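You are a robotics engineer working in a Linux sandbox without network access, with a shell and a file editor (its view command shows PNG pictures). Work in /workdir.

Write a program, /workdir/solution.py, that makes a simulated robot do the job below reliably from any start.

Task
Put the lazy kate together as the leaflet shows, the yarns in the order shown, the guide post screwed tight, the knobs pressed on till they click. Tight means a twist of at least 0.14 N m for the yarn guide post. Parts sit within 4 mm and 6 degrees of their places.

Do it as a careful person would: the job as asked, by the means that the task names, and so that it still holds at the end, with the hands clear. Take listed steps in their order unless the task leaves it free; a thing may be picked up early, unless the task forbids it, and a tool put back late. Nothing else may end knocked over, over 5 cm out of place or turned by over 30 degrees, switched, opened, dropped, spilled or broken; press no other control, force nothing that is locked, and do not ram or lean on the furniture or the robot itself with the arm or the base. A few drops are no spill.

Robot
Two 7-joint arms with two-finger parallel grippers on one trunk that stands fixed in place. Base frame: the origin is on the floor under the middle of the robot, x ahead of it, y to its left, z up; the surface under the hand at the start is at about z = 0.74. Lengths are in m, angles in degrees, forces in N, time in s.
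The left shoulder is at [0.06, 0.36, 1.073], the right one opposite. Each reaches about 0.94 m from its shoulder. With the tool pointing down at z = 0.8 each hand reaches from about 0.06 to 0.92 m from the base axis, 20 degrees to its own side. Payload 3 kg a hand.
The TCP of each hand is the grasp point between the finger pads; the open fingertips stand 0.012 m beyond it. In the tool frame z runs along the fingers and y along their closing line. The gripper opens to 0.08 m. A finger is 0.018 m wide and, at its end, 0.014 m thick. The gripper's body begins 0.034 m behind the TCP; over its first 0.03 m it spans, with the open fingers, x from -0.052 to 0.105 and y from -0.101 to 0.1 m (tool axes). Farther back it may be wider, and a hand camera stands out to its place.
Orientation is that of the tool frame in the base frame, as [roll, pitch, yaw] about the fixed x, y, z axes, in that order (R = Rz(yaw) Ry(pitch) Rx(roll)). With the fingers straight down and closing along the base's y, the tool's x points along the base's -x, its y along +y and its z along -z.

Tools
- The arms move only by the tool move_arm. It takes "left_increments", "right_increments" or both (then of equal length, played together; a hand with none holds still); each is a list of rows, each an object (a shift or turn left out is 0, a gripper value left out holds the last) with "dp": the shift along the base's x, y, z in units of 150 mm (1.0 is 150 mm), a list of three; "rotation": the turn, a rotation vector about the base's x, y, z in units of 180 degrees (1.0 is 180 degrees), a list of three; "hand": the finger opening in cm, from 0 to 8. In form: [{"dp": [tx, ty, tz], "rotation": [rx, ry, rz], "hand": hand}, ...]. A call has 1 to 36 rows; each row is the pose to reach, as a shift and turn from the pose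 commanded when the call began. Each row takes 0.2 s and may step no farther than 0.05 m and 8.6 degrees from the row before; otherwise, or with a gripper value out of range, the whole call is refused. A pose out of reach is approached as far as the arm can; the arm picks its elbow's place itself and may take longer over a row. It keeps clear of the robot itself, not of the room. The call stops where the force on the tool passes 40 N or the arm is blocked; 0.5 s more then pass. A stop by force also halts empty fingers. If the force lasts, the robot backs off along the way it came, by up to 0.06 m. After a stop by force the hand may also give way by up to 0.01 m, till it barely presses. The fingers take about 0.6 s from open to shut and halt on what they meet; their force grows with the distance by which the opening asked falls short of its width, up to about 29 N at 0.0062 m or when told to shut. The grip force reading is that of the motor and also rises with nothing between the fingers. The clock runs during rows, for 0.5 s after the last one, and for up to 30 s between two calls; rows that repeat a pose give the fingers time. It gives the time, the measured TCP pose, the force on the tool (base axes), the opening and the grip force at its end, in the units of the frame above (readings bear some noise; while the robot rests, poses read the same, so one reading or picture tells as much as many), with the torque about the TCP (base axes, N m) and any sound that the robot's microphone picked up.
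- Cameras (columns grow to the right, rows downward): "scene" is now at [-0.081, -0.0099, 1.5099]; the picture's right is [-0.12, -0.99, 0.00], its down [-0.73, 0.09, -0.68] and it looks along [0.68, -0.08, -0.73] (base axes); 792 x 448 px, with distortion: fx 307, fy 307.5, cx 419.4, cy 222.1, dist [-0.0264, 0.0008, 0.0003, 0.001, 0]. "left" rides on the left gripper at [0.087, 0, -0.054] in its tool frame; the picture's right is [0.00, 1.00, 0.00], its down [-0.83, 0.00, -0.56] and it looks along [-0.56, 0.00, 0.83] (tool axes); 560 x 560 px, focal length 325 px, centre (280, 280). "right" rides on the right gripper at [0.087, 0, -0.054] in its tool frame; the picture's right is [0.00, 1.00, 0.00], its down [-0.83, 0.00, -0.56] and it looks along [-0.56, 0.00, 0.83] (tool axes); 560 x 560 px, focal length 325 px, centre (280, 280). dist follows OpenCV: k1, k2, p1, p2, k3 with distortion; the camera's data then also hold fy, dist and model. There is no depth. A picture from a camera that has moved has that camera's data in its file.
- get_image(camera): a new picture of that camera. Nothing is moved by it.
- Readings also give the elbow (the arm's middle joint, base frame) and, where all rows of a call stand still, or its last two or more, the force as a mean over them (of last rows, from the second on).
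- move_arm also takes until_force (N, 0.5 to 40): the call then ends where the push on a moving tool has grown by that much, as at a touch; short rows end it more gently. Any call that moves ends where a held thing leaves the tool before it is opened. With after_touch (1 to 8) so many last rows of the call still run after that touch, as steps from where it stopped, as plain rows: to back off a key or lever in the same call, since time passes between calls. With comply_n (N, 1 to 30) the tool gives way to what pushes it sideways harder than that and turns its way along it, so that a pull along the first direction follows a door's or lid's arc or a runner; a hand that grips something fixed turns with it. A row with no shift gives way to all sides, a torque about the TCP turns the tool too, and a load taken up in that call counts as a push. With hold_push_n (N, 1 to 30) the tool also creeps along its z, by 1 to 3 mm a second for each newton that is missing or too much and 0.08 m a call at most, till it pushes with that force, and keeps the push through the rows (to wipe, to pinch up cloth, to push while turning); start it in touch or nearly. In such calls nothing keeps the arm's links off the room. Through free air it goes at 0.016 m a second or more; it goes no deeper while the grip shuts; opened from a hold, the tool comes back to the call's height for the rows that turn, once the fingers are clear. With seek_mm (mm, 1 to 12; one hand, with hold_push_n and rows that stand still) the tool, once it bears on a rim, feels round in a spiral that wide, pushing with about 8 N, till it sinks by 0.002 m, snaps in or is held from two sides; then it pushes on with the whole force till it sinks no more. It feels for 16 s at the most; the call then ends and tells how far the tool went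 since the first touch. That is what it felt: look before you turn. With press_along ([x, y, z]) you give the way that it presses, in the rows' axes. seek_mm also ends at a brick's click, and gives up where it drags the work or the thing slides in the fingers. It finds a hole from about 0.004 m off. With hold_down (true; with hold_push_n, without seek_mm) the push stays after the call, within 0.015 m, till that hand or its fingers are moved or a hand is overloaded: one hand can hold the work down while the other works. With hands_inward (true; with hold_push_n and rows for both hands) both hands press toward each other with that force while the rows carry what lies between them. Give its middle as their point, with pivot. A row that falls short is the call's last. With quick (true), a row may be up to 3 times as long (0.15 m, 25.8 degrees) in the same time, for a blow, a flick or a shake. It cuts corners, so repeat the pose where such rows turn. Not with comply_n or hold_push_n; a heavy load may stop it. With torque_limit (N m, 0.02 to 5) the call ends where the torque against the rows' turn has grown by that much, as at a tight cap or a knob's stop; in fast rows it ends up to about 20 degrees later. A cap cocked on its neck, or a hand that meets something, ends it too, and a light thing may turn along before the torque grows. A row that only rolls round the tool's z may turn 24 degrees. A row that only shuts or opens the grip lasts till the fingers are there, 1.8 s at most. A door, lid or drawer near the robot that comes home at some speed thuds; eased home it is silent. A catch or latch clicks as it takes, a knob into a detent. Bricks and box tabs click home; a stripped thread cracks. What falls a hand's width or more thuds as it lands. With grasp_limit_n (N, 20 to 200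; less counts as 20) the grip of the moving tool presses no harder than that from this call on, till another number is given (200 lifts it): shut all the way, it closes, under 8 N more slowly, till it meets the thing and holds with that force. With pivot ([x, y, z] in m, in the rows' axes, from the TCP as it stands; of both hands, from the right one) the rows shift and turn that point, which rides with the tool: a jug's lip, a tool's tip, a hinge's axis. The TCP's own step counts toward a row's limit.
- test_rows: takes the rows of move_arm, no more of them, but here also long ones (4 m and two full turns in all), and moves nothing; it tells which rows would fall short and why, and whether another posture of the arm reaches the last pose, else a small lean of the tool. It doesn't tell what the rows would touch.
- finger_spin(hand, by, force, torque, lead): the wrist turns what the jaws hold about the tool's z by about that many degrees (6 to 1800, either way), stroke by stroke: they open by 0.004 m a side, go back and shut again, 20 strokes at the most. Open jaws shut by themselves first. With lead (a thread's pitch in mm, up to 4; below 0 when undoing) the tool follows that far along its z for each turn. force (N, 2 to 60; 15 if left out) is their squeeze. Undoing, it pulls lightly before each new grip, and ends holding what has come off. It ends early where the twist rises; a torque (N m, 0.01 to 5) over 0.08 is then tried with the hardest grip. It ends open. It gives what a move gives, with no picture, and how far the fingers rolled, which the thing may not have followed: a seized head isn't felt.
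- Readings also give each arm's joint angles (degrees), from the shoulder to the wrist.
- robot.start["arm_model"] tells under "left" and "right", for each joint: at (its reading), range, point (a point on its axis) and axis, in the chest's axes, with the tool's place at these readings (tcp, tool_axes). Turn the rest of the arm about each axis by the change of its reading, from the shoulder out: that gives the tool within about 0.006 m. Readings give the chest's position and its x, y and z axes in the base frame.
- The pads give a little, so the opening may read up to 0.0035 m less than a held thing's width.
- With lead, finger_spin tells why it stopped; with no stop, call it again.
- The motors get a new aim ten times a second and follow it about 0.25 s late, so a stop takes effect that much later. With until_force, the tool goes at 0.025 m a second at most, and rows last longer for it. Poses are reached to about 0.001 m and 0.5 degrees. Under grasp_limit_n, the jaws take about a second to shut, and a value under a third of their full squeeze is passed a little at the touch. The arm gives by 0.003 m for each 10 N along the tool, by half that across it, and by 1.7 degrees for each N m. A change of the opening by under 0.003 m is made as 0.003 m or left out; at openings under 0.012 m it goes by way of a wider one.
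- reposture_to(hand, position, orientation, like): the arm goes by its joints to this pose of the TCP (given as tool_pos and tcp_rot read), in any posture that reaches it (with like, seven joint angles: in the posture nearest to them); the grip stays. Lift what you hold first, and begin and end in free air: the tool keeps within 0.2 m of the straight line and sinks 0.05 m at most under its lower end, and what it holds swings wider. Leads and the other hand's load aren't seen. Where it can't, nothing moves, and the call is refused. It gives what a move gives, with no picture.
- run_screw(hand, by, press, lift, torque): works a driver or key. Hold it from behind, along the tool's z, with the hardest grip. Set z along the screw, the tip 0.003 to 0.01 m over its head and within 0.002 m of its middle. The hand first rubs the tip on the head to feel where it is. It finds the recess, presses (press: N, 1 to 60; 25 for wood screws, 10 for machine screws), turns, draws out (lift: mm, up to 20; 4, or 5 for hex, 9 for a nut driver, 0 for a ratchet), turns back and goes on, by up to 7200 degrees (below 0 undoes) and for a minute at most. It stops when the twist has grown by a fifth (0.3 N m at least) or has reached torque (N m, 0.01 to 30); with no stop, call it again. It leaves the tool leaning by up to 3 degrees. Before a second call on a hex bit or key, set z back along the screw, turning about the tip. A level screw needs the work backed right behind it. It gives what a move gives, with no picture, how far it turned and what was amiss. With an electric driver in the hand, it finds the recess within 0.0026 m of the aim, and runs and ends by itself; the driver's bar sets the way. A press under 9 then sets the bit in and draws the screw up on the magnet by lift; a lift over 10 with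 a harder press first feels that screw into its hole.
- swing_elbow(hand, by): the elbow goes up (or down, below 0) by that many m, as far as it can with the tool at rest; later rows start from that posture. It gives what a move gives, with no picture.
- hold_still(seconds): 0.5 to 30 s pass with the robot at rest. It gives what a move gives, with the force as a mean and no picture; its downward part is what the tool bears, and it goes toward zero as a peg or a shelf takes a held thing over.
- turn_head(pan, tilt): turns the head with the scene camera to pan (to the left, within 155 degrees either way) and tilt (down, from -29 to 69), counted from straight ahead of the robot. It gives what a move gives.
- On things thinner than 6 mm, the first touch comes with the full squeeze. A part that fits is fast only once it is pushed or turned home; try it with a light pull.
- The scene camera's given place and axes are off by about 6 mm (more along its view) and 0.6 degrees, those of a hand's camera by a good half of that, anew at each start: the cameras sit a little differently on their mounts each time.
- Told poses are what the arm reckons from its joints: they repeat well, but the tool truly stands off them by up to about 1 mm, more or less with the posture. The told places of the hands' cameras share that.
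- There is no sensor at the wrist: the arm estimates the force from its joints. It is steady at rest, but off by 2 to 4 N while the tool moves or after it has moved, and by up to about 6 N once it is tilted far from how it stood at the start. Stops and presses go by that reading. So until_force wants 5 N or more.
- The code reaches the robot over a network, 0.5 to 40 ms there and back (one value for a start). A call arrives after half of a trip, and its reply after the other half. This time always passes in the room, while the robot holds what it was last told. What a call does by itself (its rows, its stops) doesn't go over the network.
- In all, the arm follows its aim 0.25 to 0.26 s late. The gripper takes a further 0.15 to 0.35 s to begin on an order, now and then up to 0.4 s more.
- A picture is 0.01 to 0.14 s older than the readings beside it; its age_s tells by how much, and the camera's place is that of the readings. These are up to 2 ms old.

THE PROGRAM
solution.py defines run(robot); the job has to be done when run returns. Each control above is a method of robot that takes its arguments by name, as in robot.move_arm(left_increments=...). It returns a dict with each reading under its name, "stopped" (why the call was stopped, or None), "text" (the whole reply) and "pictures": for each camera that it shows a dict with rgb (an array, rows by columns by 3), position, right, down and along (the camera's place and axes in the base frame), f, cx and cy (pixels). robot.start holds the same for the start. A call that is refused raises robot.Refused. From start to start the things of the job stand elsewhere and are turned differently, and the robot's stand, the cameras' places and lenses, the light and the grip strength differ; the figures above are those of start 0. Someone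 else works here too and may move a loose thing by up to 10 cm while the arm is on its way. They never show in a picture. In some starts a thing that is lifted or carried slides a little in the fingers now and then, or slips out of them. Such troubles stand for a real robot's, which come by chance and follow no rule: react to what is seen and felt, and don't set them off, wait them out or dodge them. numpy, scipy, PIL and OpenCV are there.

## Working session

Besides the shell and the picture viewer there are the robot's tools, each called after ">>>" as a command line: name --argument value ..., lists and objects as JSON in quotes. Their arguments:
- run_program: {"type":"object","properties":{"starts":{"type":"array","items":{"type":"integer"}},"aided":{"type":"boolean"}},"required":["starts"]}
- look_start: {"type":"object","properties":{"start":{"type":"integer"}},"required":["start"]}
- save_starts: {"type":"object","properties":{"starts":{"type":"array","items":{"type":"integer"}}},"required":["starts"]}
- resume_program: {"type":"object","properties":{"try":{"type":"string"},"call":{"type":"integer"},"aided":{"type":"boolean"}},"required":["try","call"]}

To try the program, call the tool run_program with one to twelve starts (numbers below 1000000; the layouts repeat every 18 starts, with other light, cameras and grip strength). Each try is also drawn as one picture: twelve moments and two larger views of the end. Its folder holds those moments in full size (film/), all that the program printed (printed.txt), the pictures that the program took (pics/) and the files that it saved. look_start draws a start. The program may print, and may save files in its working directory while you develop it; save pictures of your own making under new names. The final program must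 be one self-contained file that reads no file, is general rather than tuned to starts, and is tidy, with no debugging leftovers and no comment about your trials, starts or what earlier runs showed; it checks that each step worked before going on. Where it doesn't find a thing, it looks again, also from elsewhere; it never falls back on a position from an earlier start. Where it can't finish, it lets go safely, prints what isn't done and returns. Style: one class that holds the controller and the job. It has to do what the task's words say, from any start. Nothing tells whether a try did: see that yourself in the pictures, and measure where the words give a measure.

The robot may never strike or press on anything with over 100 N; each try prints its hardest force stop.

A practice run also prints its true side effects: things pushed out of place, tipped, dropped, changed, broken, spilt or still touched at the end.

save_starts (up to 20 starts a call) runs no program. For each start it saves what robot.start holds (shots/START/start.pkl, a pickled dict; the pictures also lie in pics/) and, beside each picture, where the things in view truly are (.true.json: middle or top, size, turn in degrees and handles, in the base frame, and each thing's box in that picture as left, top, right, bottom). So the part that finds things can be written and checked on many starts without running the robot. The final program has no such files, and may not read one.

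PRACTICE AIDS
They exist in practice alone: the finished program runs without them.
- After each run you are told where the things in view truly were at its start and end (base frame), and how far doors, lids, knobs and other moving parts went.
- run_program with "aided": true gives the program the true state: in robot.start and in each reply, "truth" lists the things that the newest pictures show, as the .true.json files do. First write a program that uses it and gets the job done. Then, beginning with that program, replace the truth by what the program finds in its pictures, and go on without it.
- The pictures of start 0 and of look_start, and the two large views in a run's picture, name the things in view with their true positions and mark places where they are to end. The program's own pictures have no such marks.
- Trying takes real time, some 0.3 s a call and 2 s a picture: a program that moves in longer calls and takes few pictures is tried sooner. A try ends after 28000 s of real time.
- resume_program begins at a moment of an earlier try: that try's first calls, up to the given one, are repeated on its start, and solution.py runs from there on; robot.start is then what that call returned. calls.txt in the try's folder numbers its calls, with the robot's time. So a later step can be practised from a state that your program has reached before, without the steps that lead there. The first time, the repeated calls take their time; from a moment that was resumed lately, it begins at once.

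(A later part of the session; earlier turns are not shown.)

>>> run_program --starts '[108,109,110,111,113,114,115,117,119,121,123,124]' --aided true

```text
start 108: the program ran to its end; ended at 934 s after 562 calls; force stops 0; side effects: none; picture: runs/013_start108/film.png
truly, at the start (base frame, m): steel spindle middle [0.785, 0.195, 0.814], turned -90.0 degrees; cork brake pad middle [0.547, 0.089, 0.752], turned -137.0 degrees; red yarn bobbin middle [0.571, -0.241, 0.788], turned 52.0 degrees; steel spindle middle [0.785, 0.25, 0.814], turned -90.0 degrees; cork brake pad middle [0.86, 0.357, 0.75], turned -106.0 degrees; white yarn bobbin middle [0.846, -0.372, 0.788], turned 47.0 degrees; steel spindle middle [0.785, 0.305, 0.814], turned -90.0 degrees; cork brake pad middle [0.853, 0.258, 0.752], turned 64.0 degrees; blue yarn bobbin middle [0.849, -0.28, 0.788], turned 111.0 degrees; end knob middle [0.685, 0.196, 0.759], turned 93.0 degrees; end knob middle [0.553, 0.147, 0.759], turned -41.0 degrees; end knob middle [0.753, 0.37, 0.759], turned -6.0 degrees; yarn guide post middle [0.641, -0.378, 0.761], turned 161.0 degrees; kate base middle [0.675, -0.02, 0.77], turned -90.0 degrees; grey work board middle [0.695, -0.02, 0.757], turned -90.0 degrees; lazy kate leaflet middle [0.99, -0.004, 0.873], turned -88.0 degrees
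truly, at the end (base frame, m): steel spindle middle [0.697, -0.115, 0.82], turned -133.0 degrees; cork brake pad middle [0.697, -0.115, 0.782], turned -138.0 degrees; red yarn bobbin middle [0.697, 0.075, 0.827], turned 67.0 degrees; white yarn bobbin middle [0.697, -0.02, 0.827], turned 81.0 degrees; blue yarn bobbin middle [0.698, -0.115, 0.827], turned 83.0 degrees; end knob middle [0.698, -0.115, 0.883], turned 90.0 degrees; end knob middle [0.697, -0.02, 0.883], turned -42.0 degrees; end knob middle [0.697, 0.075, 0.883], turned 2.0 degrees; yarn guide post middle [0.627, -0.02, 0.816], turned -108.0 degrees
 ! ['heard: snap'] [0.7013, -0.1141, 0.9068] F [-0.7, 0.2, 19.2] gap 0.0
[828|111]   pressed True [0.7005, -0.1141, 0.9066] [0.3, 0.2, 10.4]
[835|113]   base [-0.0, -0.0, 0.2] 0.07 s0.76 n194
[835|113]   exam ('knob [0.699, -0.1147, 0.8834] ax[-0.0, -0.0, 1.0] s0.76/0.77 yNone err[-0.0, 0.3, 0.4] T1', [2.1, 0.1, 0.4])
The right knob is in its place.
[842|115]   refit 2 knob [0.5534, 0.1477, 0.759] ax[0.02, -0.01, 1.0] s0.82/0.72 yNone err[0.4, 0.7, 0.0] T0 lead 0.35
[850|116]   lower: left [0.4, 0.5, 0.5] F [0.0, -4.1, 2.9] att [120.0, 0.0, -0.0] right el29
[853|116] PICKED knob right gap 0.0242
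[860|118]   held s0.39 [0.2, -0.5, 2.7] d [0.0, -0.5, -0.1] slant 0.0 (was 0.0) roll 0.1 [0.39/0.49] err[0.5, 0.7, -0.7] T1 TRUE[0.6, 0.4, 2.0] T1
[860|118]   base [0.1, 0.7, 0.1] 0.06 s0.65 n216
[860|118]   tip [0.3, -0.9, 0.5] s0.48
[865|118]   lower: left [0.5, 0.7, 1.9] F [-1.2, -1.7, 3.4] att [120.0, -0.0, -0.0] right el27
[873|118]    ! ['heard: snap'] [0.6982, -0.0185, 0.8841] F [-0.6, -1.4, 18.9] gap 0.0242
[874|118]   pressed True [0.6972, -0.0193, 0.8843] [-0.2, -1.2, 9.1]
[882|120]   base [0.1, -0.1, -0.2] 0.10 s0.73 n290
[882|120]   exam ('knob [0.6973, -0.0191, 0.8834] ax[-0.0, -0.01, 1.0] s0.77/0.69 yNone err[0.3, 0.9, 0.4] T0', [0.4, 0.1, 0.4])
The middle knob is in its place.
[893|122]   refit 2 knob [0.7532, 0.3713, 0.7594] ax[0.01, -0.02, 1.0] s0.73/0.71 yNone err[0.2, 1.3, 0.4] T0 lead 0.28
[899|123]   lower: left [0.6, -0.4, -0.2] F [0.5, -0.3, -0.8] att [-105.0, 0.0, 0.0] left el14
[903|123] PICKED knob left gap 0.024
[909|125]   held s0.57 [0.1, 0.1, 1.9] d [-0.0, 0.1, -0.3] slant -0.0 (was 0.0) roll 0.1 [0.57/0.57] err[0.5, 1.7, -0.3] T0 TRUE[-1.7, 0.1, 1.6] T0
[909|125]   base [-0.4, 0.0, 0.1] -0.09 s0.69 n227
[909|125]   tip [-0.5, 0.1, 0.4] s0.50
[914|125]    ! ['stopped in row 10 (left hand): the force on the tool changed by as much as was asked; the commanded pose now l'] [0.6959, 0.0749, 0.8868] F [0.1, 0.5, 1.1] gap 0.024
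[914|125]   lower: left [-0.1, -0.9, 2.5] F [0.1, 0.5, 1.1] att [-105.0, -0.0, -0.0] left el10
[921|125]    ! ['heard: snap'] [0.6977, 0.0745, 0.8845] F [-1.8, -0.6, 17.1] gap 0.0236
[922|125]   pressed True [0.6967, 0.0744, 0.8847] [-0.3, -0.2, 8.5]
[930|127]   base [-0.1, 0.3, 0.0] -0.03 s0.77 n291
[930|127]   exam ('knob [0.6968, 0.0759, 0.8832] ax[0.0, 0.0, 1.0] s0.76/0.76 yNone err[-0.2, 0.9, 0.2] T0', [0.4, -0.2, 0.1])
The left knob is in its place.
The lazy kate is assembled.
clock 933.8 pics 127 real 2025

start 109: the program ran to its end; ended at 600 s after 454 calls; force stops 0; side effects: none; picture: runs/013_start109/film.png
truly, at the start (base frame, m): steel spindle middle [0.735, 0.195, 0.814], turned -90.0 degrees; cork brake pad middle [0.487, 0.149, 0.751], turned 168.0 degrees; red yarn bobbin middle [0.734, -0.26, 0.788], turned 135.0 degrees; steel spindle middle [0.735, 0.25, 0.814], turned -90.0 degrees; cork brake pad middle [0.795, 0.251, 0.752], turned 45.0 degrees; white yarn bobbin middle [0.753, -0.402, 0.788], turned -14.0 degrees; steel spindle middle [0.735, 0.305, 0.814], turned -90.0 degrees; cork brake pad middle [0.485, 0.227, 0.751], turned -137.0 degrees; blue yarn bobbin middle [0.5, -0.26, 0.788], turned -155.0 degrees; end knob middle [0.745, 0.345, 0.759], turned 60.0 degrees; end knob middle [0.519, 0.391, 0.755], turned 98.0 degrees; end knob middle [0.546, 0.186, 0.759], turned -160.0 degrees; yarn guide post middle [0.589, -0.403, 0.761], turned 120.0 degrees; kate base middle [0.625, -0.02, 0.77], turned -90.0 degrees; grey work board middle [0.645, -0.02, 0.757], turned -90.0 degrees; lazy kate leaflet middle [0.917, -0.022, 0.873], turned -89.0 degrees
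truly, at the end (base frame, m): steel spindle middle [0.647, -0.115, 0.819], turned -91.0 degrees; cork brake pad middle [0.647, -0.115, 0.782], turned -131.0 degrees; red yarn bobbin middle [0.734, -0.26, 0.788], turned 135.0 degrees; steel spindle middle [0.647, -0.02, 0.819], turned -90.0 degrees; cork brake pad middle [0.795, 0.251, 0.752], turned 45.0 degrees; white yarn bobbin middle [0.753, -0.402, 0.788], turned -14.0 degrees; steel spindle middle [0.647, 0.075, 0.819], turned -90.0 degrees; cork brake pad middle [0.509, 0.127, 0.752], turned 66.0 degrees; blue yarn bobbin middle [0.5, -0.26, 0.788], turned -155.0 degrees; end knob middle [0.745, 0.345, 0.759], turned 60.0 degrees; end knob middle [0.519, 0.392, 0.755], turned 98.0 degrees; end knob middle [0.546, 0.186, 0.759], turned -160.0 degrees; yarn guide post middle [0.577, -0.02, 0.816], turned 82.0 degrees
 left [([0.647, -0.02, 0.896], [-118.0, 3.0, -0.0]), ([0.647, -0.02, 0.851], [-118.0, 3.0, -0.0])]
[578|76]   unreachable left [([0.647, -0.02, 0.896], [-133.0, 3.0, -0.0]), ([0.647, -0.02, 0.851], [-133.0, 3.0, -0.0])]
[578|76]   unreachable left [([0.647, -0.02, 0.896], [-148.0, 3.0, -0.0]), ([0.647, -0.02, 0.851], [-148.0, 3.0, -0.0])]
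[578|76]   unreachable left [([0.648, -0.021, 0.896], [17.0, 3.0, -0.0]), ([0.648, -0.021, 0.853], [17.0, 3.0, -0.0])]
[578|76]   unreachable left [([0.648, -0.02, 0.896], [-163.0, 3.0, -0.0]), ([0.648, -0.02, 0.853], [-163.0, 3.0, -0.0])]
[578|76]   unreachable left [([0.648, -0.02, 0.896], [-178.0, 3.0, -0.0]), ([0.648, -0.02, 0.851], [-178.0, 3.0, -0.0])]
[578|76]   unreachable left [([0.649, -0.021, 0.896], [32.0, 3.0, -0.0]), ([0.649, -0.021, 0.851], [32.0, 3.0, -0.0])]
[578|76]   unreachable left [([0.649, -0.021, 0.896], [47.0, 3.0, -0.0]), ([0.649, -0.021, 0.851], [47.0, 3.0, -0.0])]
[578|76]   unreachable left [([0.648, -0.02, 0.896], [-193.0, 3.0, -0.0]), ([0.648, -0.02, 0.853], [-193.0, 3.0, -0.0])]
[578|76]   unreachable left [([0.648, -0.02, 0.896], [-208.0, 3.0, -0.0]), ([0.648, -0.02, 0.851], [-208.0, 3.0, -0.0])]
[578|76]   unreachable left [([0.649, -0.021, 0.896], [62.0, 3.0, -0.0]), ([0.649, -0.021, 0.851], [62.0, 3.0, -0.0])]
[578|76]   unreachable left [([0.648, -0.02, 0.896], [-223.0, 3.0, -0.0]), ([0.648, -0.02, 0.851], [-223.0, 3.0, -0.0])]
[578|76]   unreachable left [([0.649, -0.021, 0.896], [77.0, 3.0, -0.0]), ([0.649, -0.021, 0.851], [77.0, 3.0, -0.0])]
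Setback: the left hand finds no clear way
Giving up: too many setbacks
[581|76]   elbow left 83->83 [0.38, 0.37, 1.12] [163.6, -81.0, -92.2, 84.3, -80.1, 90.0, 24.7] None
[586|77]   held s0.56 [1.0, 0.8, 13.6] d [1.3, 0.0, 4.5] slant 3.1 (was 3.2) roll -0.3 [0.25/0.56] err[0.9, -0.3, 0.3] T1 TRUE[0.3, 0.0, 13.8] T1
[590|77]    ! ['stopped in row 13 (left hand): the force on the tool changed by as much as was asked; the commanded pose now l'] [0.508, 0.1258, 0.7661] F [-0.6, 0.6, 2.2] gap 0.039
[590|77]   lower: left [0.3, -0.4, 1.3] F [-0.6, 0.6, 2.2] att [-150.0, 3.0, -0.0] left el79
[592|77] SET DOWN cork pad [0.5095, 0.1264, 0.7523] ax[0.0, 0.0, 1.0] s0.00/0.00 yNone err[-0.5, -1.6, -22.7] T1
[594|77]   elbow left 79->27 [0.3, 0.38, 1.3] [161.1, -34.5, -138.4, 131.7, -54.7, 30.6, -83.2] None
Not done: middle cork pad, left cork pad, right bobbin, middle bobbin, left bobbin, right knob, middle knob, left knob
clock 599.5 pics 77 real 1326

start 110: the program ran to its end; ended at 881 s after 518 calls; force stops 0; side effects: none; picture: runs/013_start110/film.png
truly, at the start (base frame, m): steel spindle middle [0.685, 0.245, 0.814], turned -90.0 degrees; cork brake pad middle [0.516, 0.44, 0.75], turned -21.0 degrees; red yarn bobbin middle [0.444, -0.077, 0.788], turned 69.0 degrees; steel spindle middle [0.685, 0.3, 0.814], turned -90.0 degrees; cork brake pad middle [0.74, 0.355, 0.752], turned -62.0 degrees; white yarn bobbin middle [0.449, -0.223, 0.788], turned 151.0 degrees; steel spindle middle [0.685, 0.355, 0.814], turned -90.0 degrees; cork brake pad middle [0.668, 0.409, 0.752], turned -76.0 degrees; blue yarn bobbin middle [0.669, -0.383, 0.786], turned 0.0 degrees; end knob middle [0.474, 0.219, 0.759], turned -52.0 degrees; end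 knob middle [0.592, 0.295, 0.759], turned 102.0 degrees; end knob middle [0.445, 0.082, 0.759], turned 156.0 degrees; yarn guide post middle [0.485, -0.361, 0.761], turned -31.0 degrees; kate base middle [0.575, 0.03, 0.77], turned -90.0 degrees; grey work board middle [0.595, 0.03, 0.757], turned -90.0 degrees; lazy kate leaflet middle [0.883, 0.068, 0.873], turned -94.0 degrees
truly, at the end (base frame, m): steel spindle middle [0.596, -0.065, 0.819], turned -91.0 degrees; red yarn bobbin middle [0.596, 0.124, 0.827], turned 68.0 degrees; steel spindle middle [0.597, 0.03, 0.819], turned -89.0 degrees; white yarn bobbin middle [0.596, 0.03, 0.827], turned 155.0 degrees; blue yarn bobbin middle [0.596, -0.066, 0.827], turned 0.0 degrees; end knob middle [0.596, 0.124, 0.883], turned -49.0 degrees; end knob middle [0.597, 0.03, 0.883], turned 57.0 degrees; end knob middle [0.596, -0.065, 0.883], turned -174.0 degrees; yarn guide post middle [0.527, 0.03, 0.816], turned 74.0 degrees
77|110]   unreachable left [([0.597, 0.304, 0.827], [53.0, 4.0, 0.0])]
[777|110]   unreachable left [([0.589, 0.292, 0.827], [53.0, -8.0, 0.0])]
[785|111]   refit 3 knob [0.5924, 0.296, 0.7594] ax[0.02, -0.01, 1.0] s0.57/0.78 yNone err[0.4, 1.0, 0.4] T0 lead 0.21
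[793|112]   lower: left [0.0, 0.5, 0.4] F [0.2, -0.7, 1.6] att [15.0, 0.0, -0.0] left el3
[796|112] PICKED knob left gap 0.0244
[804|114]   held s0.55 [0.2, 0.9, 3.4] d [0.1, 0.9, 0.6] slant 0.0 (was 0.0) roll -0.3 [0.55/0.57] err[0.7, 0.1, -0.8] T1 TRUE[0.7, 0.5, 2.6] T1
[804|114]   base [0.2, -0.0, 0.2] 0.05 s0.80 n160
[804|114]   tip [-0.1, 0.6, -0.2] s0.56
[809|114]   lower: left [0.5, -0.2, 1.5] F [0.2, -0.3, 4.9] att [-30.0, -0.0, -1.0] left el2
[811|114]    ! ['heard: snap'] [0.5975, 0.0296, 0.8862] F [-0.6, 0.5, 8.8] gap 0.0244
[811|114]   pressed True [0.597, 0.0295, 0.8862] [0.6, 0.7, 3.8]
[819|116]   base [0.1, -0.2, -0.2] 0.02 s0.77 n267
[819|116]   exam ('knob [0.597, 0.0306, 0.8836] ax[0.0, -0.0, 1.0] s0.76/0.72 yNone err[0.0, 0.6, 0.6] T0', [0.1, 0.4, 0.3])
The middle knob is in its place.
[823|116]   TRUTH moved end knob [0.538, 0.24, 0.759] T 0 yaw -49.0
[827|117]   TRUTH moved end knob [0.558, 0.247, 0.759] T 0 yaw -49.0
[827|118]   refit 2 knob [0.4853, 0.2254, 0.7588] ax[-0.15, 0.97, 0.21] s0.28/0.45 yNone err[-72.7, -21.6, -0.2] T0 lead 0.18
Setback: the knob isn't where it was seen
[829|119]   spot knob [0.5586, 0.2481, 0.758] ax[-0.05, 0.0, 1.0] s0.82/0.85 yNone err[0.6, 1.1, -1.0] T0
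[837|121]   refit 2 knob [0.5579, 0.2478, 0.7597] ax[0.02, 0.01, 1.0] s0.72/0.81 yNone err[-0.1, 0.8, 0.7] T0 lead 0.31
[852|122]   lower: left [0.4, 0.5, 0.3] F [0.6, -0.5, 1.6] att [-45.0, -0.0, -0.0] left el2
[855|122] PICKED knob left gap 0.0239
[860|124]   held s0.54 [-0.2, 0.9, 2.4] d [-0.1, 0.9, -0.4] slant -0.0 (was 0.0) roll -0.0 [0.54/0.58] err[-0.8, 1.8, 1.1] T1 TRUE[-2.1, 0.2, 3.5] T1
[860|124]   base [0.1, 0.1, -0.2] 0.03 s0.78 n241
[860|124]   tip [-0.6, -0.6, -0.0] s0.53
[865|124]   lower: left [0.2, -0.5, 2.9] F [0.2, 0.6, 7.0] att [-45.0, -0.0, 0.0] left el0
[867|124]    ! ['heard: snap'] [0.5963, 0.1235, 0.8866] F [0.2, 0.6, 10.7] gap 0.0239
[868|124]   pressed True [0.5959, 0.1238, 0.8867] [0.7, -0.4, 4.7]
[875|126]   base [-0.0, 0.4, 0.0] 0.05 s0.72 n312
[875|126]   exam ('knob [0.5964, 0.1251, 0.8837] ax[-0.0, -0.01, 1.0] s0.72/0.74 yNone err[0.4, 1.1, 0.7] T0', [-0.4, -0.6, 0.3])
The left knob is in its place.
The lazy kate is assembled.
clock 881.0 pics 126 real 1919

start 111: the program ran to its end; ended at 983 s after 573 calls; force stops 0; side effects: none; picture: runs/013_start111/film.png
truly, at the start (base frame, m): steel spindle middle [0.735, 0.045, 0.814], turned -90.0 degrees; cork brake pad middle [0.65, 0.035, 0.752], turned -90.0 degrees; red yarn bobbin middle [0.751, -0.436, 0.788], turned -16.0 degrees; steel spindle middle [0.735, 0.1, 0.814], turned -90.0 degrees; cork brake pad middle [0.502, -0.02, 0.752], turned 106.0 degrees; white yarn bobbin middle [0.627, -0.478, 0.788], turned 75.0 degrees; steel spindle middle [0.735, 0.155, 0.814], turned -90.0 degrees; cork brake pad middle [0.807, 0.166, 0.751], turned -3.0 degrees; blue yarn bobbin middle [0.504, -0.364, 0.788], turned -154.0 degrees; end knob middle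 [0.554, 0.014, 0.759], turned 91.0 degrees; end knob middle [0.677, 0.214, 0.759], turned -7.0 degrees; end knob middle [0.63, 0.228, 0.759], turned 23.0 degrees; yarn guide post middle [0.6, -0.556, 0.761], turned 36.0 degrees; kate base middle [0.625, -0.17, 0.77], turned -90.0 degrees; grey work board middle [0.645, -0.17, 0.757], turned -90.0 degrees
truly, at the end (base frame, m): steel spindle middle [0.646, -0.265, 0.819], turned -89.0 degrees; cork brake pad middle [0.646, -0.17, 0.782], turned -90.0 degrees; red yarn bobbin middle [0.646, -0.076, 0.827], turned -9.0 degrees; steel spindle middle [0.646, -0.17, 0.819], turned -78.0 degrees; cork brake pad middle [0.647, -0.266, 0.782], turned 104.0 degrees; white yarn bobbin middle [0.646, -0.17, 0.827], turned 75.0 degrees; cork brake pad middle [0.647, -0.076, 0.782], turned -90.0 degrees; blue yarn bobbin middle [0.646, -0.265, 0.827], turned -145.0 degrees; end knob middle [0.646, -0.075, 0.883], turned 119.0 degrees; end knob middle [0.646, -0.265, 0.883], turned -22.0 degrees; end knob middle [0.646, -0.17, 0.883], turned 65.0 degrees; yarn guide post middle [0.576, -0.17, 0.816], turned 75.0 degrees
 2.2, 7.9]
[872|119]   base [-0.4, -0.3, 0.6] -0.21 s0.70 n270
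[872|119]   exam ('knob [0.6445, -0.2652, 0.8844] ax[-0.01, 0.0, 1.0] s0.70/0.69 yNone err[-1.5, -0.2, 1.4] T0', [-0.6, 0.5, 0.5])
The right knob is in its place.
[883|121]   refit 2 knob [0.6286, 0.228, 0.7586] ax[-0.01, -0.04, 1.0] s0.51/0.55 yNone err[-1.4, -0.0, -0.4] T0 lead 0.10
[892|122]   lower: left [-0.1, 0.7, 0.1] F [-0.8, 0.9, 2.4] att [-90.0, -10.0, 0.0] left el32
[896|122] PICKED knob left gap 0.0238
[904|124]   held s0.45 [-0.1, -0.0, 5.2] d [0.2, -0.0, 0.6] slant -10.0 (was -10.0) roll -0.0 [0.45/0.46] err[-0.3, 0.5, -1.7] T1 TRUE[-1.0, -0.1, 3.6] T1
[904|124]   base [-0.1, 0.5, -2.5] -0.15 s0.78 n129
[904|124]   tip [-0.2, 1.0, 0.1] s0.44
[910|124]   lower: left [0.2, -0.0, 2.6] F [-1.0, 1.7, 5.9] att [-45.0, -10.0, 0.0] left el46
[915|124]    ! ['heard: snap'] [0.6455, -0.1692, 0.8864] F [-2.1, 1.1, 16.4] gap 0.0234
[916|124]   pressed True [0.6455, -0.1688, 0.8865] [-1.3, 0.7, 9.0]
[920|124]   elbow left 46->16 [0.25, 0.14, 1.22] [-126.0, -49.8, 162.3, 71.0, 17.9, 51.5, -11.6] None
[932|126]   base [0.0, -0.4, 2.3] -0.20 s0.74 n283
[932|126]   exam ('knob [0.6448, -0.1703, 0.884] ax[-0.0, 0.0, 1.0] s0.68/0.68 yNone err[-1.2, -0.3, 1.0] T0', [-0.5, 0.3, 0.4])
The middle knob is in its place.
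[939|128]   refit 2 knob [0.5534, 0.0132, 0.7592] ax[0.0, -0.01, 1.0] s0.64/0.73 yNone err[-0.6, -0.8, 0.2] T0 lead 0.21
[949|129]   lower: left [-0.3, -0.7, -0.4] F [0.5, 2.1, -0.9] att [-30.0, -0.0, 0.0] right el14
[953|129] PICKED knob right gap 0.0241
[958|131]   held s0.56 [-0.1, 0.8, 2.4] d [-0.1, 0.8, -0.6] slant 0.0 (was 0.0) roll -0.3 [0.56/0.57] err[-1.1, -0.5, 0.9] T0 TRUE[-1.3, 1.0, 3.3] T0
[958|131]   base [-0.0, -0.6, 0.5] -0.16 s0.69 n159
[958|131]   tip [-1.6, -0.8, -0.3] s0.46
[964|131]    ! ['stopped in row 10 (right hand): the force on the tool changed by as much as was asked; the commanded pose now '] [0.6453, -0.0778, 0.8877] F [0.6, 1.4, 0.5] gap 0.0238
[964|131]   lower: left [1.2, -0.1, 2.7] F [0.6, 1.4, 0.5] att [15.0, -0.0, -0.0] right el16
[970|131]    ! ['heard: snap'] [0.6471, -0.0767, 0.8843] F [0.0, 1.4, 13.2] gap 0.0234
[971|131]   pressed True [0.6468, -0.0769, 0.8843] [0.5, 0.5, 7.6]
[979|133]   base [0.3, 0.0, 0.4] -0.18 s0.66 n206
[979|133]   exam ('knob [0.6451, -0.0758, 0.8841] ax[-0.01, 0.01, 1.0] s0.66/0.69 yNone err[-0.9, -0.8, 1.1] T0', [-0.8, 0.3, -0.3])
The left knob is in its place.
The lazy kate is assembled.
clock 983.3 pics 133 real 2135

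start 113: the program ran to its end; ended at 1528 s after 725 calls; force stops 0; side effects: none; picture: runs/013_start113/film.png
truly, at the start (base frame, m): steel spindle middle [0.735, 0.095, 0.814], turned -90.0 degrees; cork brake pad middle [0.776, 0.263, 0.752], turned 144.0 degrees; red yarn bobbin middle [0.603, -0.332, 0.788], turned -64.0 degrees; steel spindle middle [0.735, 0.15, 0.814], turned -90.0 degrees; cork brake pad middle [0.485, -0.065, 0.751], turned 14.0 degrees; white yarn bobbin middle [0.813, -0.492, 0.786], turned -59.0 degrees; steel spindle middle [0.735, 0.205, 0.814], turned -90.0 degrees; cork brake pad middle [0.793, 0.123, 0.752], turned 114.0 degrees; blue yarn bobbin middle [0.634, -0.535, 0.785], turned 54.0 degrees; end knob middle [0.492, -0.178, 0.759], turned -169.0 degrees; end knob middle [0.656, 0.247, 0.759], turned 13.0 degrees; end knob middle [0.581, 0.173, 0.759], turned -61.0 degrees; yarn guide post middle [0.502, -0.432, 0.761], turned -128.0 degrees; kate base middle [0.625, -0.12, 0.77], turned -90.0 degrees; grey work board middle [0.645, -0.12, 0.757], turned -90.0 degrees
truly, at the end (base frame, m): steel spindle middle [0.593, -0.218, 0.783], turned -57.0 degrees; cork brake pad middle [0.777, 0.261, 0.752], turned 144.0 degrees; red yarn bobbin middle [0.603, -0.334, 0.788], turned -64.0 degrees; steel spindle middle [0.647, -0.217, 0.819], turned -15.0 degrees; cork brake pad middle [0.485, -0.067, 0.751], turned 13.0 degrees; white yarn bobbin middle [0.814, -0.494, 0.786], turned -58.0 degrees; steel spindle middle [0.647, -0.122, 0.819], turned -91.0 degrees; cork brake pad middle [0.794, 0.121, 0.752], turned 114.0 degrees; blue yarn bobbin middle [0.633, -0.537, 0.785], turned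 54.0 degrees; end knob middle [0.492, -0.18, 0.759], turned -169.0 degrees; end knob middle [0.657, 0.245, 0.759], turned 13.0 degrees; end knob middle [0.582, 0.171, 0.759], turned -62.0 degrees; yarn guide post middle [0.577, -0.122, 0.816], turned 75.0 degrees
ft gap 0.0099
[496|64]   held s0.59 [6.8, -0.2, 35.4] d [0.3, -0.2, 0.4] slant -10.3 (was -10.0) roll -0.3 [0.59/0.62] err[-0.6, -0.7, -1.2] T0 TRUE[6.9, 0.7, 34.2] T0
[496|64]   base [0.1, -1.6, -0.8] -0.24 s0.72 n342
[503|64]   lower: left [-0.0, -0.5, 0.1] F [0.7, -1.2, -3.3] att [-59.0, -10.0, -0.0] left el9
[518|66]   base [0.3, -0.5, 0.8] -0.18 s0.74 n529
[518|66]   exam ('spindle [0.6462, -0.2164, 0.8186] ax[0.0, -0.0, 1.0] s0.54/1.00 yNone err[-0.8, 0.6, -0.4] T0', [-0.5, 0.2, -0.9])
The right spindle is in its place.
[635|82]   refit 2 spindle [0.7347, 0.2038, 0.8134] ax[-0.0, -0.0, 1.0] s0.57/1.00 yNone err[-1.3, 0.8, -0.6] T0 lead 0.57
[642|83]   lower: left [-0.8, 0.7, -0.5] F [-0.9, -1.3, -2.6] att [-106.0, -0.0, -0.0] left el12
[645|83] PICKED spindle left gap 0.0099
[651|85]   held s0.56 [-0.7, -0.9, 35.8] d [-0.2, -0.9, -0.3] slant 0.1 (was 0.0) roll -0.3 [0.56/0.57] err[-1.4, 0.6, -1.2] T0 TRUE[-0.9, 0.6, 34.6] T0
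[651|85]   base [-0.6, 0.4, -0.6] -0.25 s0.73 n440
[658|85]   lower: left [0.4, -0.2, 0.4] F [-0.1, 0.8, -2.5] att [-106.0, 0.0, -1.0] left el17
[672|87]   base [0.5, -0.2, 0.5] -0.17 s0.79 n478
[672|87]   exam ('spindle [0.6469, -0.1212, 0.8191] ax[-0.0, -0.0, 1.0] s0.56/1.00 yNone err[-0.1, 0.8, 0.1] T0', [0.0, 0.3, -0.2])
The middle spindle is in its place.
[759|98]   elbow right 39->10 [0.25, -0.29, 1.33] [26.1, 24.6, -17.5, 89.3, 23.8, 68.5, 80.6] None
Setback: no left spindle is found
Setback: no left spindle is found
Setback: no left spindle is found
[1066|139]   elbow right 38->20 [0.25, -0.44, 1.32] [141.7, -27.2, -140.8, 90.4, -33.2, 73.2, -70.5] None
Setback: no left spindle is found
[1096|143]   elbow right 44->13 [0.3, -0.36, 1.29] [7.2, 34.2, -21.0, 75.8, 10.8, 76.8, -13.9] None
Setback: no left spindle is found
[1228|160]   elbow left 40->40 [0.34, 0.26, 1.22] [8.7, 52.8, 45.3, 49.7, -21.2, 102.8, 43.1] None
[1242|162]   elbow left 35->11 [0.27, 0.34, 1.32] [-1.6, 27.0, 19.9, 84.7, -22.4, 77.6, -56.9] None
[1294|168]   elbow right 35->15 [0.25, -0.28, 1.32] [34.0, 26.3, -27.6, 88.5, 28.4, 70.4, 78.3] None
Setback: no left spindle is found
Setback: no left spindle is found
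[1506|196]   elbow right 42->19 [0.25, -0.26, 1.32] [40.2, 28.2, -35.8, 88.3, 32.9, 72.0, 75.9] None
Setback: no left spindle is found
Giving up: too many setbacks
Not done: left spindle, right cork pad, middle cork pad, left cork pad, right bobbin, middle bobbin, left bobbin, right knob, middle knob, left knob
clock 1528.1 pics 199 real 2675

start 114: the program ran to its end; ended at 1032 s after 533 calls; force stops 0; side effects: none; picture: runs/013_start114/film.png
truly, at the start (base frame, m): steel spindle middle [0.685, 0.195, 0.814], turned -90.0 degrees; cork brake pad middle [0.621, 0.391, 0.75], turned 78.0 degrees; red yarn bobbin middle [0.653, -0.418, 0.788], turned 2.0 degrees; steel spindle middle [0.685, 0.25, 0.814], turned -90.0 degrees; cork brake pad middle [0.443, 0.026, 0.752], turned 84.0 degrees; white yarn bobbin middle [0.575, -0.31, 0.788], turned 63.0 degrees; steel spindle middle [0.685, 0.305, 0.814], turned -90.0 degrees; cork brake pad middle [0.576, 0.181, 0.752], turned -93.0 degrees; blue yarn bobbin middle [0.747, -0.292, 0.788], turned -31.0 degrees; end knob middle [0.398, 0.135, 0.751], turned 60.0 degrees; end knob middle [0.564, 0.364, 0.759], turned -38.0 degrees; end knob middle [0.723, 0.339, 0.759], turned 168.0 degrees; yarn guide post middle [0.45, -0.309, 0.761], turned -27.0 degrees; kate base middle [0.575, -0.02, 0.77], turned -90.0 degrees; grey work board middle [0.595, -0.02, 0.757], turned -90.0 degrees
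truly, at the end (base frame, m): cork brake pad middle [0.597, 0.074, 0.782], turned 78.0 degrees; red yarn bobbin middle [0.598, 0.074, 0.827], turned 18.0 degrees; steel spindle middle [0.597, -0.02, 0.819], turned -77.0 degrees; cork brake pad middle [0.597, -0.115, 0.782], turned 81.0 degrees; white yarn bobbin middle [0.598, -0.021, 0.827], turned 77.0 degrees; steel spindle middle [0.597, 0.074, 0.819], turned -105.0 degrees; cork brake pad middle [0.597, -0.021, 0.782], turned -96.0 degrees; blue yarn bobbin middle [0.597, -0.115, 0.827], turned -24.0 degrees; end knob middle [0.562, -0.236, 0.759], turned 89.0 degrees; end knob middle [0.564, 0.364, 0.759], turned -38.0 degrees; end knob middle [0.723, 0.338, 0.759], turned 168.0 degrees; yarn guide post middle [0.527, -0.02, 0.816], turned 73.0 degrees
06] F [-0.8, 0.2, 0.0] gap 0.0242
[944|122]    ! ['stopped in row 4 (right hand): the force on the tool changed by as much as was asked; the commanded pose now l'] [0.5967, -0.1158, 0.9006] F [-0.7, 0.7, 1.7] gap 0.0242
[944|122]   lower: left [-0.2, 0.1, 13.6] F [-0.7, 0.7, 1.7] att [46.0, -0.0, 0.0] right el8
Setback: the right knob didn't go in
[965|124]   held s0.46 [-1.5, 0.6, 3.7] d [-0.1, 0.2, -0.5] slant -0.1 (was -0.1) roll 0.3 [0.46/0.46] err[0.4, 1.8, 1.7] T180 TRUE[0.1, -0.4, 5.4] T180
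[965|124]   base [-0.2, 0.0, -0.0] 0.23 s0.75 n243
[965|124]   tip [0.2, 0.0, -0.2] s0.52
[969|124]    ! ['stopped in row 6 (right hand): the force on the tool changed by as much as was asked; the commanded pose now l'] [0.5978, -0.1154, 0.9006] F [-1.9, -0.6, -1.2] gap 0.0242
[972|124]    ! ['stopped in row 4 (right hand): the force on the tool changed by as much as was asked; the commanded pose now l'] [0.5981, -0.1154, 0.9002] F [-1.5, -1.0, 1.4] gap 0.0242
[972|124]   lower: left [1.1, 0.6, 13.9] F [-1.5, -1.0, 1.4] att [45.0, -0.0, 1.0] right el8
Setback: the right knob didn't go in
[993|126]   held s0.49 [-1.5, 0.1, 3.8] d [0.0, -0.5, 0.1] slant -0.1 (was -0.1) roll 0.5 [0.49/0.49] err[0.9, 1.4, 1.9] T180 TRUE[0.1, -0.3, 5.7] T180
[993|126]   base [0.3, -0.0, 0.1] 0.21 s0.78 n244
[993|126]   tip [-0.1, -0.1, -0.0] s0.52
[998|126]    ! ['stopped in row 6 (right hand): the force on the tool changed by as much as was asked; the commanded pose now l'] [0.5972, -0.1151, 0.9002] F [-0.2, 0.2, -0.3] gap 0.0242
[1000|126]    ! ['stopped in row 5 (right hand): the force on the tool changed by as much as was asked; the commanded pose now l'] [0.5975, -0.1154, 0.9004] F [-0.1, 1.6, 1.9] gap 0.0242
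[1000|126]   lower: left [0.9, 0.4, 13.7] F [-0.1, 1.6, 1.9] att [45.0, -0.0, 0.0] right el8
Setback: the right knob didn't go in
Giving up: too many setbacks
[1023|127]   held s0.43 [-1.5, 0.2, 3.6] d [0.0, 0.1, -0.2] slant -0.1 (was -0.1) roll 0.5 [0.43/0.48] err[0.3, 1.6, 2.8] T179 TRUE[0.2, -0.0, 6.4] T179
[1026|127]    ! ['stopped in row 15 (right hand): the force on the tool changed by as much as was asked; the commanded pose now '] [0.5621, -0.2363, 0.7653] F [-0.6, 0.4, 2.2] gap 0.0242
[1026|127]   lower: left [-0.2, -0.2, 2.7] F [-0.6, 0.4, 2.2] att [75.0, 0.0, 0.0] right el8
[1029|127] SET DOWN knob [0.5625, -0.2346, 0.7599] ax[0.0, 0.0, 1.0] s0.00/0.00 yNone err[0.5, 1.4, -25.1] T179
Not done: right knob, middle knob, left knob
clock 1031.8 pics 127 real 2666

start 115: the program ran to its end; ended at 930 s after 560 calls; force stops 0; side effects: none; picture: runs/013_start115/film.png
truly, at the start (base frame, m): steel spindle middle [0.785, 0.145, 0.814], turned -90.0 degrees; cork brake pad middle [0.846, 0.283, 0.752], turned -99.0 degrees; red yarn bobbin middle [0.783, -0.332, 0.788], turned 7.0 degrees; steel spindle middle [0.785, 0.2, 0.814], turned -90.0 degrees; cork brake pad middle [0.545, 0.042, 0.752], turned 165.0 degrees; white yarn bobbin middle [0.678, -0.422, 0.788], turned 80.0 degrees; steel spindle middle [0.785, 0.255, 0.814], turned -90.0 degrees; cork brake pad middle [0.585, 0.128, 0.752], turned 19.0 degrees; blue yarn bobbin middle [0.847, -0.414, 0.788], turned -139.0 degrees; end knob middle [0.561, -0.084, 0.759], turned -69.0 degrees; end knob middle [0.662, 0.16, 0.759], turned -90.0 degrees; end knob middle [0.641, 0.107, 0.759], turned -80.0 degrees; yarn guide post middle [0.564, -0.424, 0.761], turned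 -28.0 degrees; kate base middle [0.675, -0.07, 0.77], turned -90.0 degrees; grey work board middle [0.695, -0.07, 0.757], turned -90.0 degrees
truly, at the end (base frame, m): steel spindle middle [0.697, -0.165, 0.819], turned -120.0 degrees; red yarn bobbin middle [0.697, 0.025, 0.827], turned 7.0 degrees; cork brake pad middle [0.697, -0.166, 0.782], turned 158.0 degrees; white yarn bobbin middle [0.698, -0.069, 0.827], turned 89.0 degrees; cork brake pad middle [0.698, -0.07, 0.782], turned 34.0 degrees; blue yarn bobbin middle [0.697, -0.165, 0.827], turned -130.0 degrees; end knob middle [0.697, -0.165, 0.883], turned -99.0 degrees; end knob middle [0.697, 0.025, 0.883], turned -90.0 degrees; end knob middle [0.698, -0.07, 0.883], turned -62.0 degrees; yarn guide post middle [0.627, -0.07, 0.816], turned 72.0 degrees
2]   base [0.1, -0.5, -0.3] 0.07 s0.71 n283
[807|112]   exam ('knob [0.6978, -0.1656, 0.8822] ax[-0.0, -0.01, 1.0] s0.71/0.64 yNone err[0.8, -0.6, -0.8] T0', [-0.0, 0.2, 0.5])
The right knob is in its place.
[817|114]   refit 2 knob [0.6421, 0.1073, 0.7594] ax[0.01, 0.02, 1.0] s0.61/0.72 yNone err[1.1, 0.3, 0.4] T0 lead 0.19
[828|115]   lower: left [0.8, -0.2, 0.6] F [-0.2, 1.1, 3.6] att [-90.0, -10.0, -0.0] left el9
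[831|115] PICKED knob left gap 0.0241
[838|117]   held s0.51 [0.0, 1.1, 2.8] d [-0.1, 1.1, -0.1] slant -10.0 (was -10.0) roll -0.1 [0.51/0.52] err[1.0, 1.5, 0.4] T0 TRUE[-1.1, -0.2, 3.4] T0
[838|117]   base [0.5, 0.9, 1.3] 0.07 s0.79 n179
[838|117]   tip [0.4, 1.0, 0.3] s0.48
[843|117]   lower: left [0.5, -0.3, 2.6] F [0.1, 0.1, 3.9] att [-75.0, -10.0, 0.0] left el10
[851|117]   pressed False [0.6991, -0.069, 0.8861] [-0.4, 0.7, 11.6]
[860|119]   base [-0.0, 0.4, 0.1] 0.17 s0.69 n181
[860|119]   exam ('knob [0.6991, -0.07, 0.8846] ax[-0.01, 0.0, 1.0] s0.63/0.69 yNone err[1.1, 0.0, -0.4] T1', [0.9, -0.4, 1.6])
[868|119]   lower: left [0.8, -0.2, 4.1] F [-0.3, 1.0, 6.4] att [-79.0, -0.0, 0.0] left el8
[874|119]    ! ['heard: snap'] [0.7007, -0.0704, 0.9075] F [-1.4, -1.1, 17.5] gap 0.0
[874|119]   pressed True [0.7004, -0.0697, 0.9077] [-0.6, -0.7, 9.4]
[880|121]   base [0.1, 0.1, 0.1] 0.10 s0.71 n184
[880|121]   exam ('knob [0.6994, -0.0693, 0.8834] ax[-0.0, 0.01, 1.0] s0.65/0.70 yNone err[1.4, 0.7, 0.4] T1', [1.1, 0.2, 0.4])
The middle knob is in its place.
[887|123]   refit 2 knob [0.6633, 0.1601, 0.7592] ax[0.02, 0.03, 1.0] s0.77/0.71 yNone err[1.3, 0.1, 0.2] T0 lead 0.34
[897|124]   lower: left [0.2, -0.4, -0.2] F [0.1, 0.2, 1.3] att [-105.0, 0.0, 0.0] left el8
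[901|124] PICKED knob left gap 0.0241
[907|126]   held s0.57 [0.3, 1.2, 2.0] d [-0.0, 1.2, -0.1] slant 0.0 (was 0.0) roll -0.3 [0.57/0.57] err[1.5, 0.7, 0.3] T0 TRUE[-0.8, -0.1, 2.3] T0
[907|126]   base [-0.0, -0.5, -0.2] 0.13 s0.71 n220
[907|126]   tip [0.4, 0.3, -0.0] s0.46
[912|126]   lower: left [0.9, -0.7, 2.9] F [-0.1, 0.4, 5.8] att [-105.0, 0.0, -0.0] left el11
[917|126]    ! ['heard: snap'] [0.6989, 0.0235, 0.8851] F [-1.1, 0.4, 17.9] gap 0.0241
[918|126]   pressed True [0.6982, 0.0245, 0.8849] [0.7, 0.4, 8.5]
[927|128]   base [0.1, 0.3, -0.1] 0.02 s0.67 n291
[927|128]   exam ('knob [0.698, 0.0253, 0.883] ax[-0.01, 0.0, 1.0] s0.73/0.71 yNone err[1.0, 0.3, 0.0] T0', [-0.3, 0.0, 0.4])
The left knob is in its place.
The lazy kate is assembled.
clock 930.3 pics 128 real 2105

start 117: the program ran to its end; ended at 188 s after 144 calls; force stops 0; side effects: none; picture: runs/013_start117/film.png
truly, at the start (base frame, m): steel spindle middle [0.685, 0.195, 0.814], turned -90.0 degrees; cork brake pad middle [0.503, 0.244, 0.752], turned -47.0 degrees; red yarn bobbin middle [0.459, -0.112, 0.788], turned 176.0 degrees; steel spindle middle [0.685, 0.25, 0.814], turned -90.0 degrees; cork brake pad middle [0.748, 0.209, 0.752], turned -166.0 degrees; white yarn bobbin middle [0.451, -0.216, 0.788], turned 72.0 degrees; steel spindle middle [0.685, 0.305, 0.814], turned -90.0 degrees; cork brake pad middle [0.641, 0.345, 0.752], turned -113.0 degrees; blue yarn bobbin middle [0.722, -0.258, 0.788], turned 32.0 degrees; end knob middle [0.453, 0.402, 0.752], turned 1.0 degrees; end knob middle [0.419, 0.021, 0.752], turned -92.0 degrees; end knob middle [0.454, 0.155, 0.759], turned 123.0 degrees; yarn guide post middle [0.516, -0.323, 0.761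], turned -51.0 degrees; kate base middle [0.575, -0.02, 0.77], turned -90.0 degrees; grey work board middle [0.595, -0.02, 0.757], turned -90.0 degrees; lazy kate leaflet middle [0.879, -0.042, 0.873], turned -90.0 degrees
truly, at the end (base frame, m): steel spindle middle [0.685, 0.195, 0.814], turned -90.0 degrees; cork brake pad middle [0.503, 0.244, 0.752], turned -47.0 degrees; red yarn bobbin middle [0.459, -0.112, 0.788], turned 176.0 degrees; steel spindle middle [0.685, 0.25, 0.814], turned -90.0 degrees; cork brake pad middle [0.748, 0.209, 0.752], turned -166.0 degrees; white yarn bobbin middle [0.451, -0.216, 0.788], turned 72.0 degrees; steel spindle middle [0.685, 0.305, 0.814], turned -90.0 degrees; cork brake pad middle [0.641, 0.345, 0.752], turned -113.0 degrees; blue yarn bobbin middle [0.722, -0.258, 0.788], turned 32.0 degrees; end knob middle [0.453, 0.402, 0.752], turned 1.0 degrees; end knob middle [0.419, 0.021, 0.752], turned -92.0 degrees; end knob middle [0.454, 0.155, 0.759], turned 123.0 degrees; yarn guide post middle [0.526, -0.235, 0.786], turned -139.0 degrees
se now l'] [0.5235, -0.0481, 0.8228] F [-1.0, 0.7, 0.0] gap 0.0245
[150|29]   lower: left [-0.3, 0.3, 8.0] F [-1.0, 0.7, 0.0] att [104.0, 60.0, -1.0] right el17
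Setback: something is under the guide post
[153|30]   held s0.56 [-6.9, 0.4, 9.7] d [-0.3, 0.0, -0.1] slant 60.3 (was 60.2) roll -0.3 [0.56/0.59] err[0.1, 0.8, 6.1] T2 TRUE[-3.1, 0.7, 8.4] T2
[156|30]    ! ['stopped in row 13 (right hand): the force on the tool changed by as much as was asked; the commanded pose now '] [0.5237, -0.0479, 0.8229] F [-1.0, 2.0, 0.4] gap 0.0245
[158|30]    ! ['stopped in row 4 (right hand): the force on the tool changed by as much as was asked; the commanded pose now l'] [0.5238, -0.0477, 0.8229] F [-2.5, 1.0, 0.1] gap 0.0245
[158|30]   lower: left [-0.1, 0.9, 7.9] F [-2.5, 1.0, 0.1] att [105.0, 60.0, -0.0] right el17
Setback: something is under the guide post
[162|31]   held s0.57 [-6.9, 0.3, 9.8] d [0.0, -0.1, 0.1] slant 60.2 (was 60.3) roll -0.3 [0.57/0.58] err[0.5, 0.8, 6.2] T2 TRUE[-3.3, 0.9, 8.4] T2
[165|31]    ! ['stopped in row 13 (right hand): the force on the tool changed by as much as was asked; the commanded pose now '] [0.5232, -0.048, 0.8228] F [-0.9, 1.2, 0.4] gap 0.0245
[167|31]    ! ['stopped in row 4 (right hand): the force on the tool changed by as much as was asked; the commanded pose now l'] [0.5235, -0.0483, 0.8228] F [-0.9, 0.4, 0.0] gap 0.0245
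[167|31]   lower: left [-0.3, 0.3, 7.8] F [-0.9, 0.4, 0.0] att [104.0, 60.0, -1.0] right el16
Setback: something is under the guide post
Giving up: too many setbacks
[176|32]   held s0.46 [-7.4, -0.8, 9.4] d [-0.5, -1.1, -0.3] slant 60.4 (was 60.2) roll 0.0 [0.46/0.58] err[1.3, -2.8, 5.4] T2 TRUE[-1.8, -0.5, 9.8] T2
[180|32]    ! ['stopped in row 13 (right hand): the force on the tool changed by as much as was asked; the commanded pose now '] [0.5294, -0.2405, 0.7926] F [-0.9, 0.9, -0.2] gap 0.0245
[182|32]    ! ['stopped in row 4 (right hand): the force on the tool changed by as much as was asked; the commanded pose now l'] [0.5295, -0.2402, 0.7924] F [-0.7, 1.2, -0.6] gap 0.0245
[182|32]   lower: left [0.0, -0.3, 5.6] F [-0.7, 1.2, -0.6] att [-60.0, 61.0, 0.0] right el3
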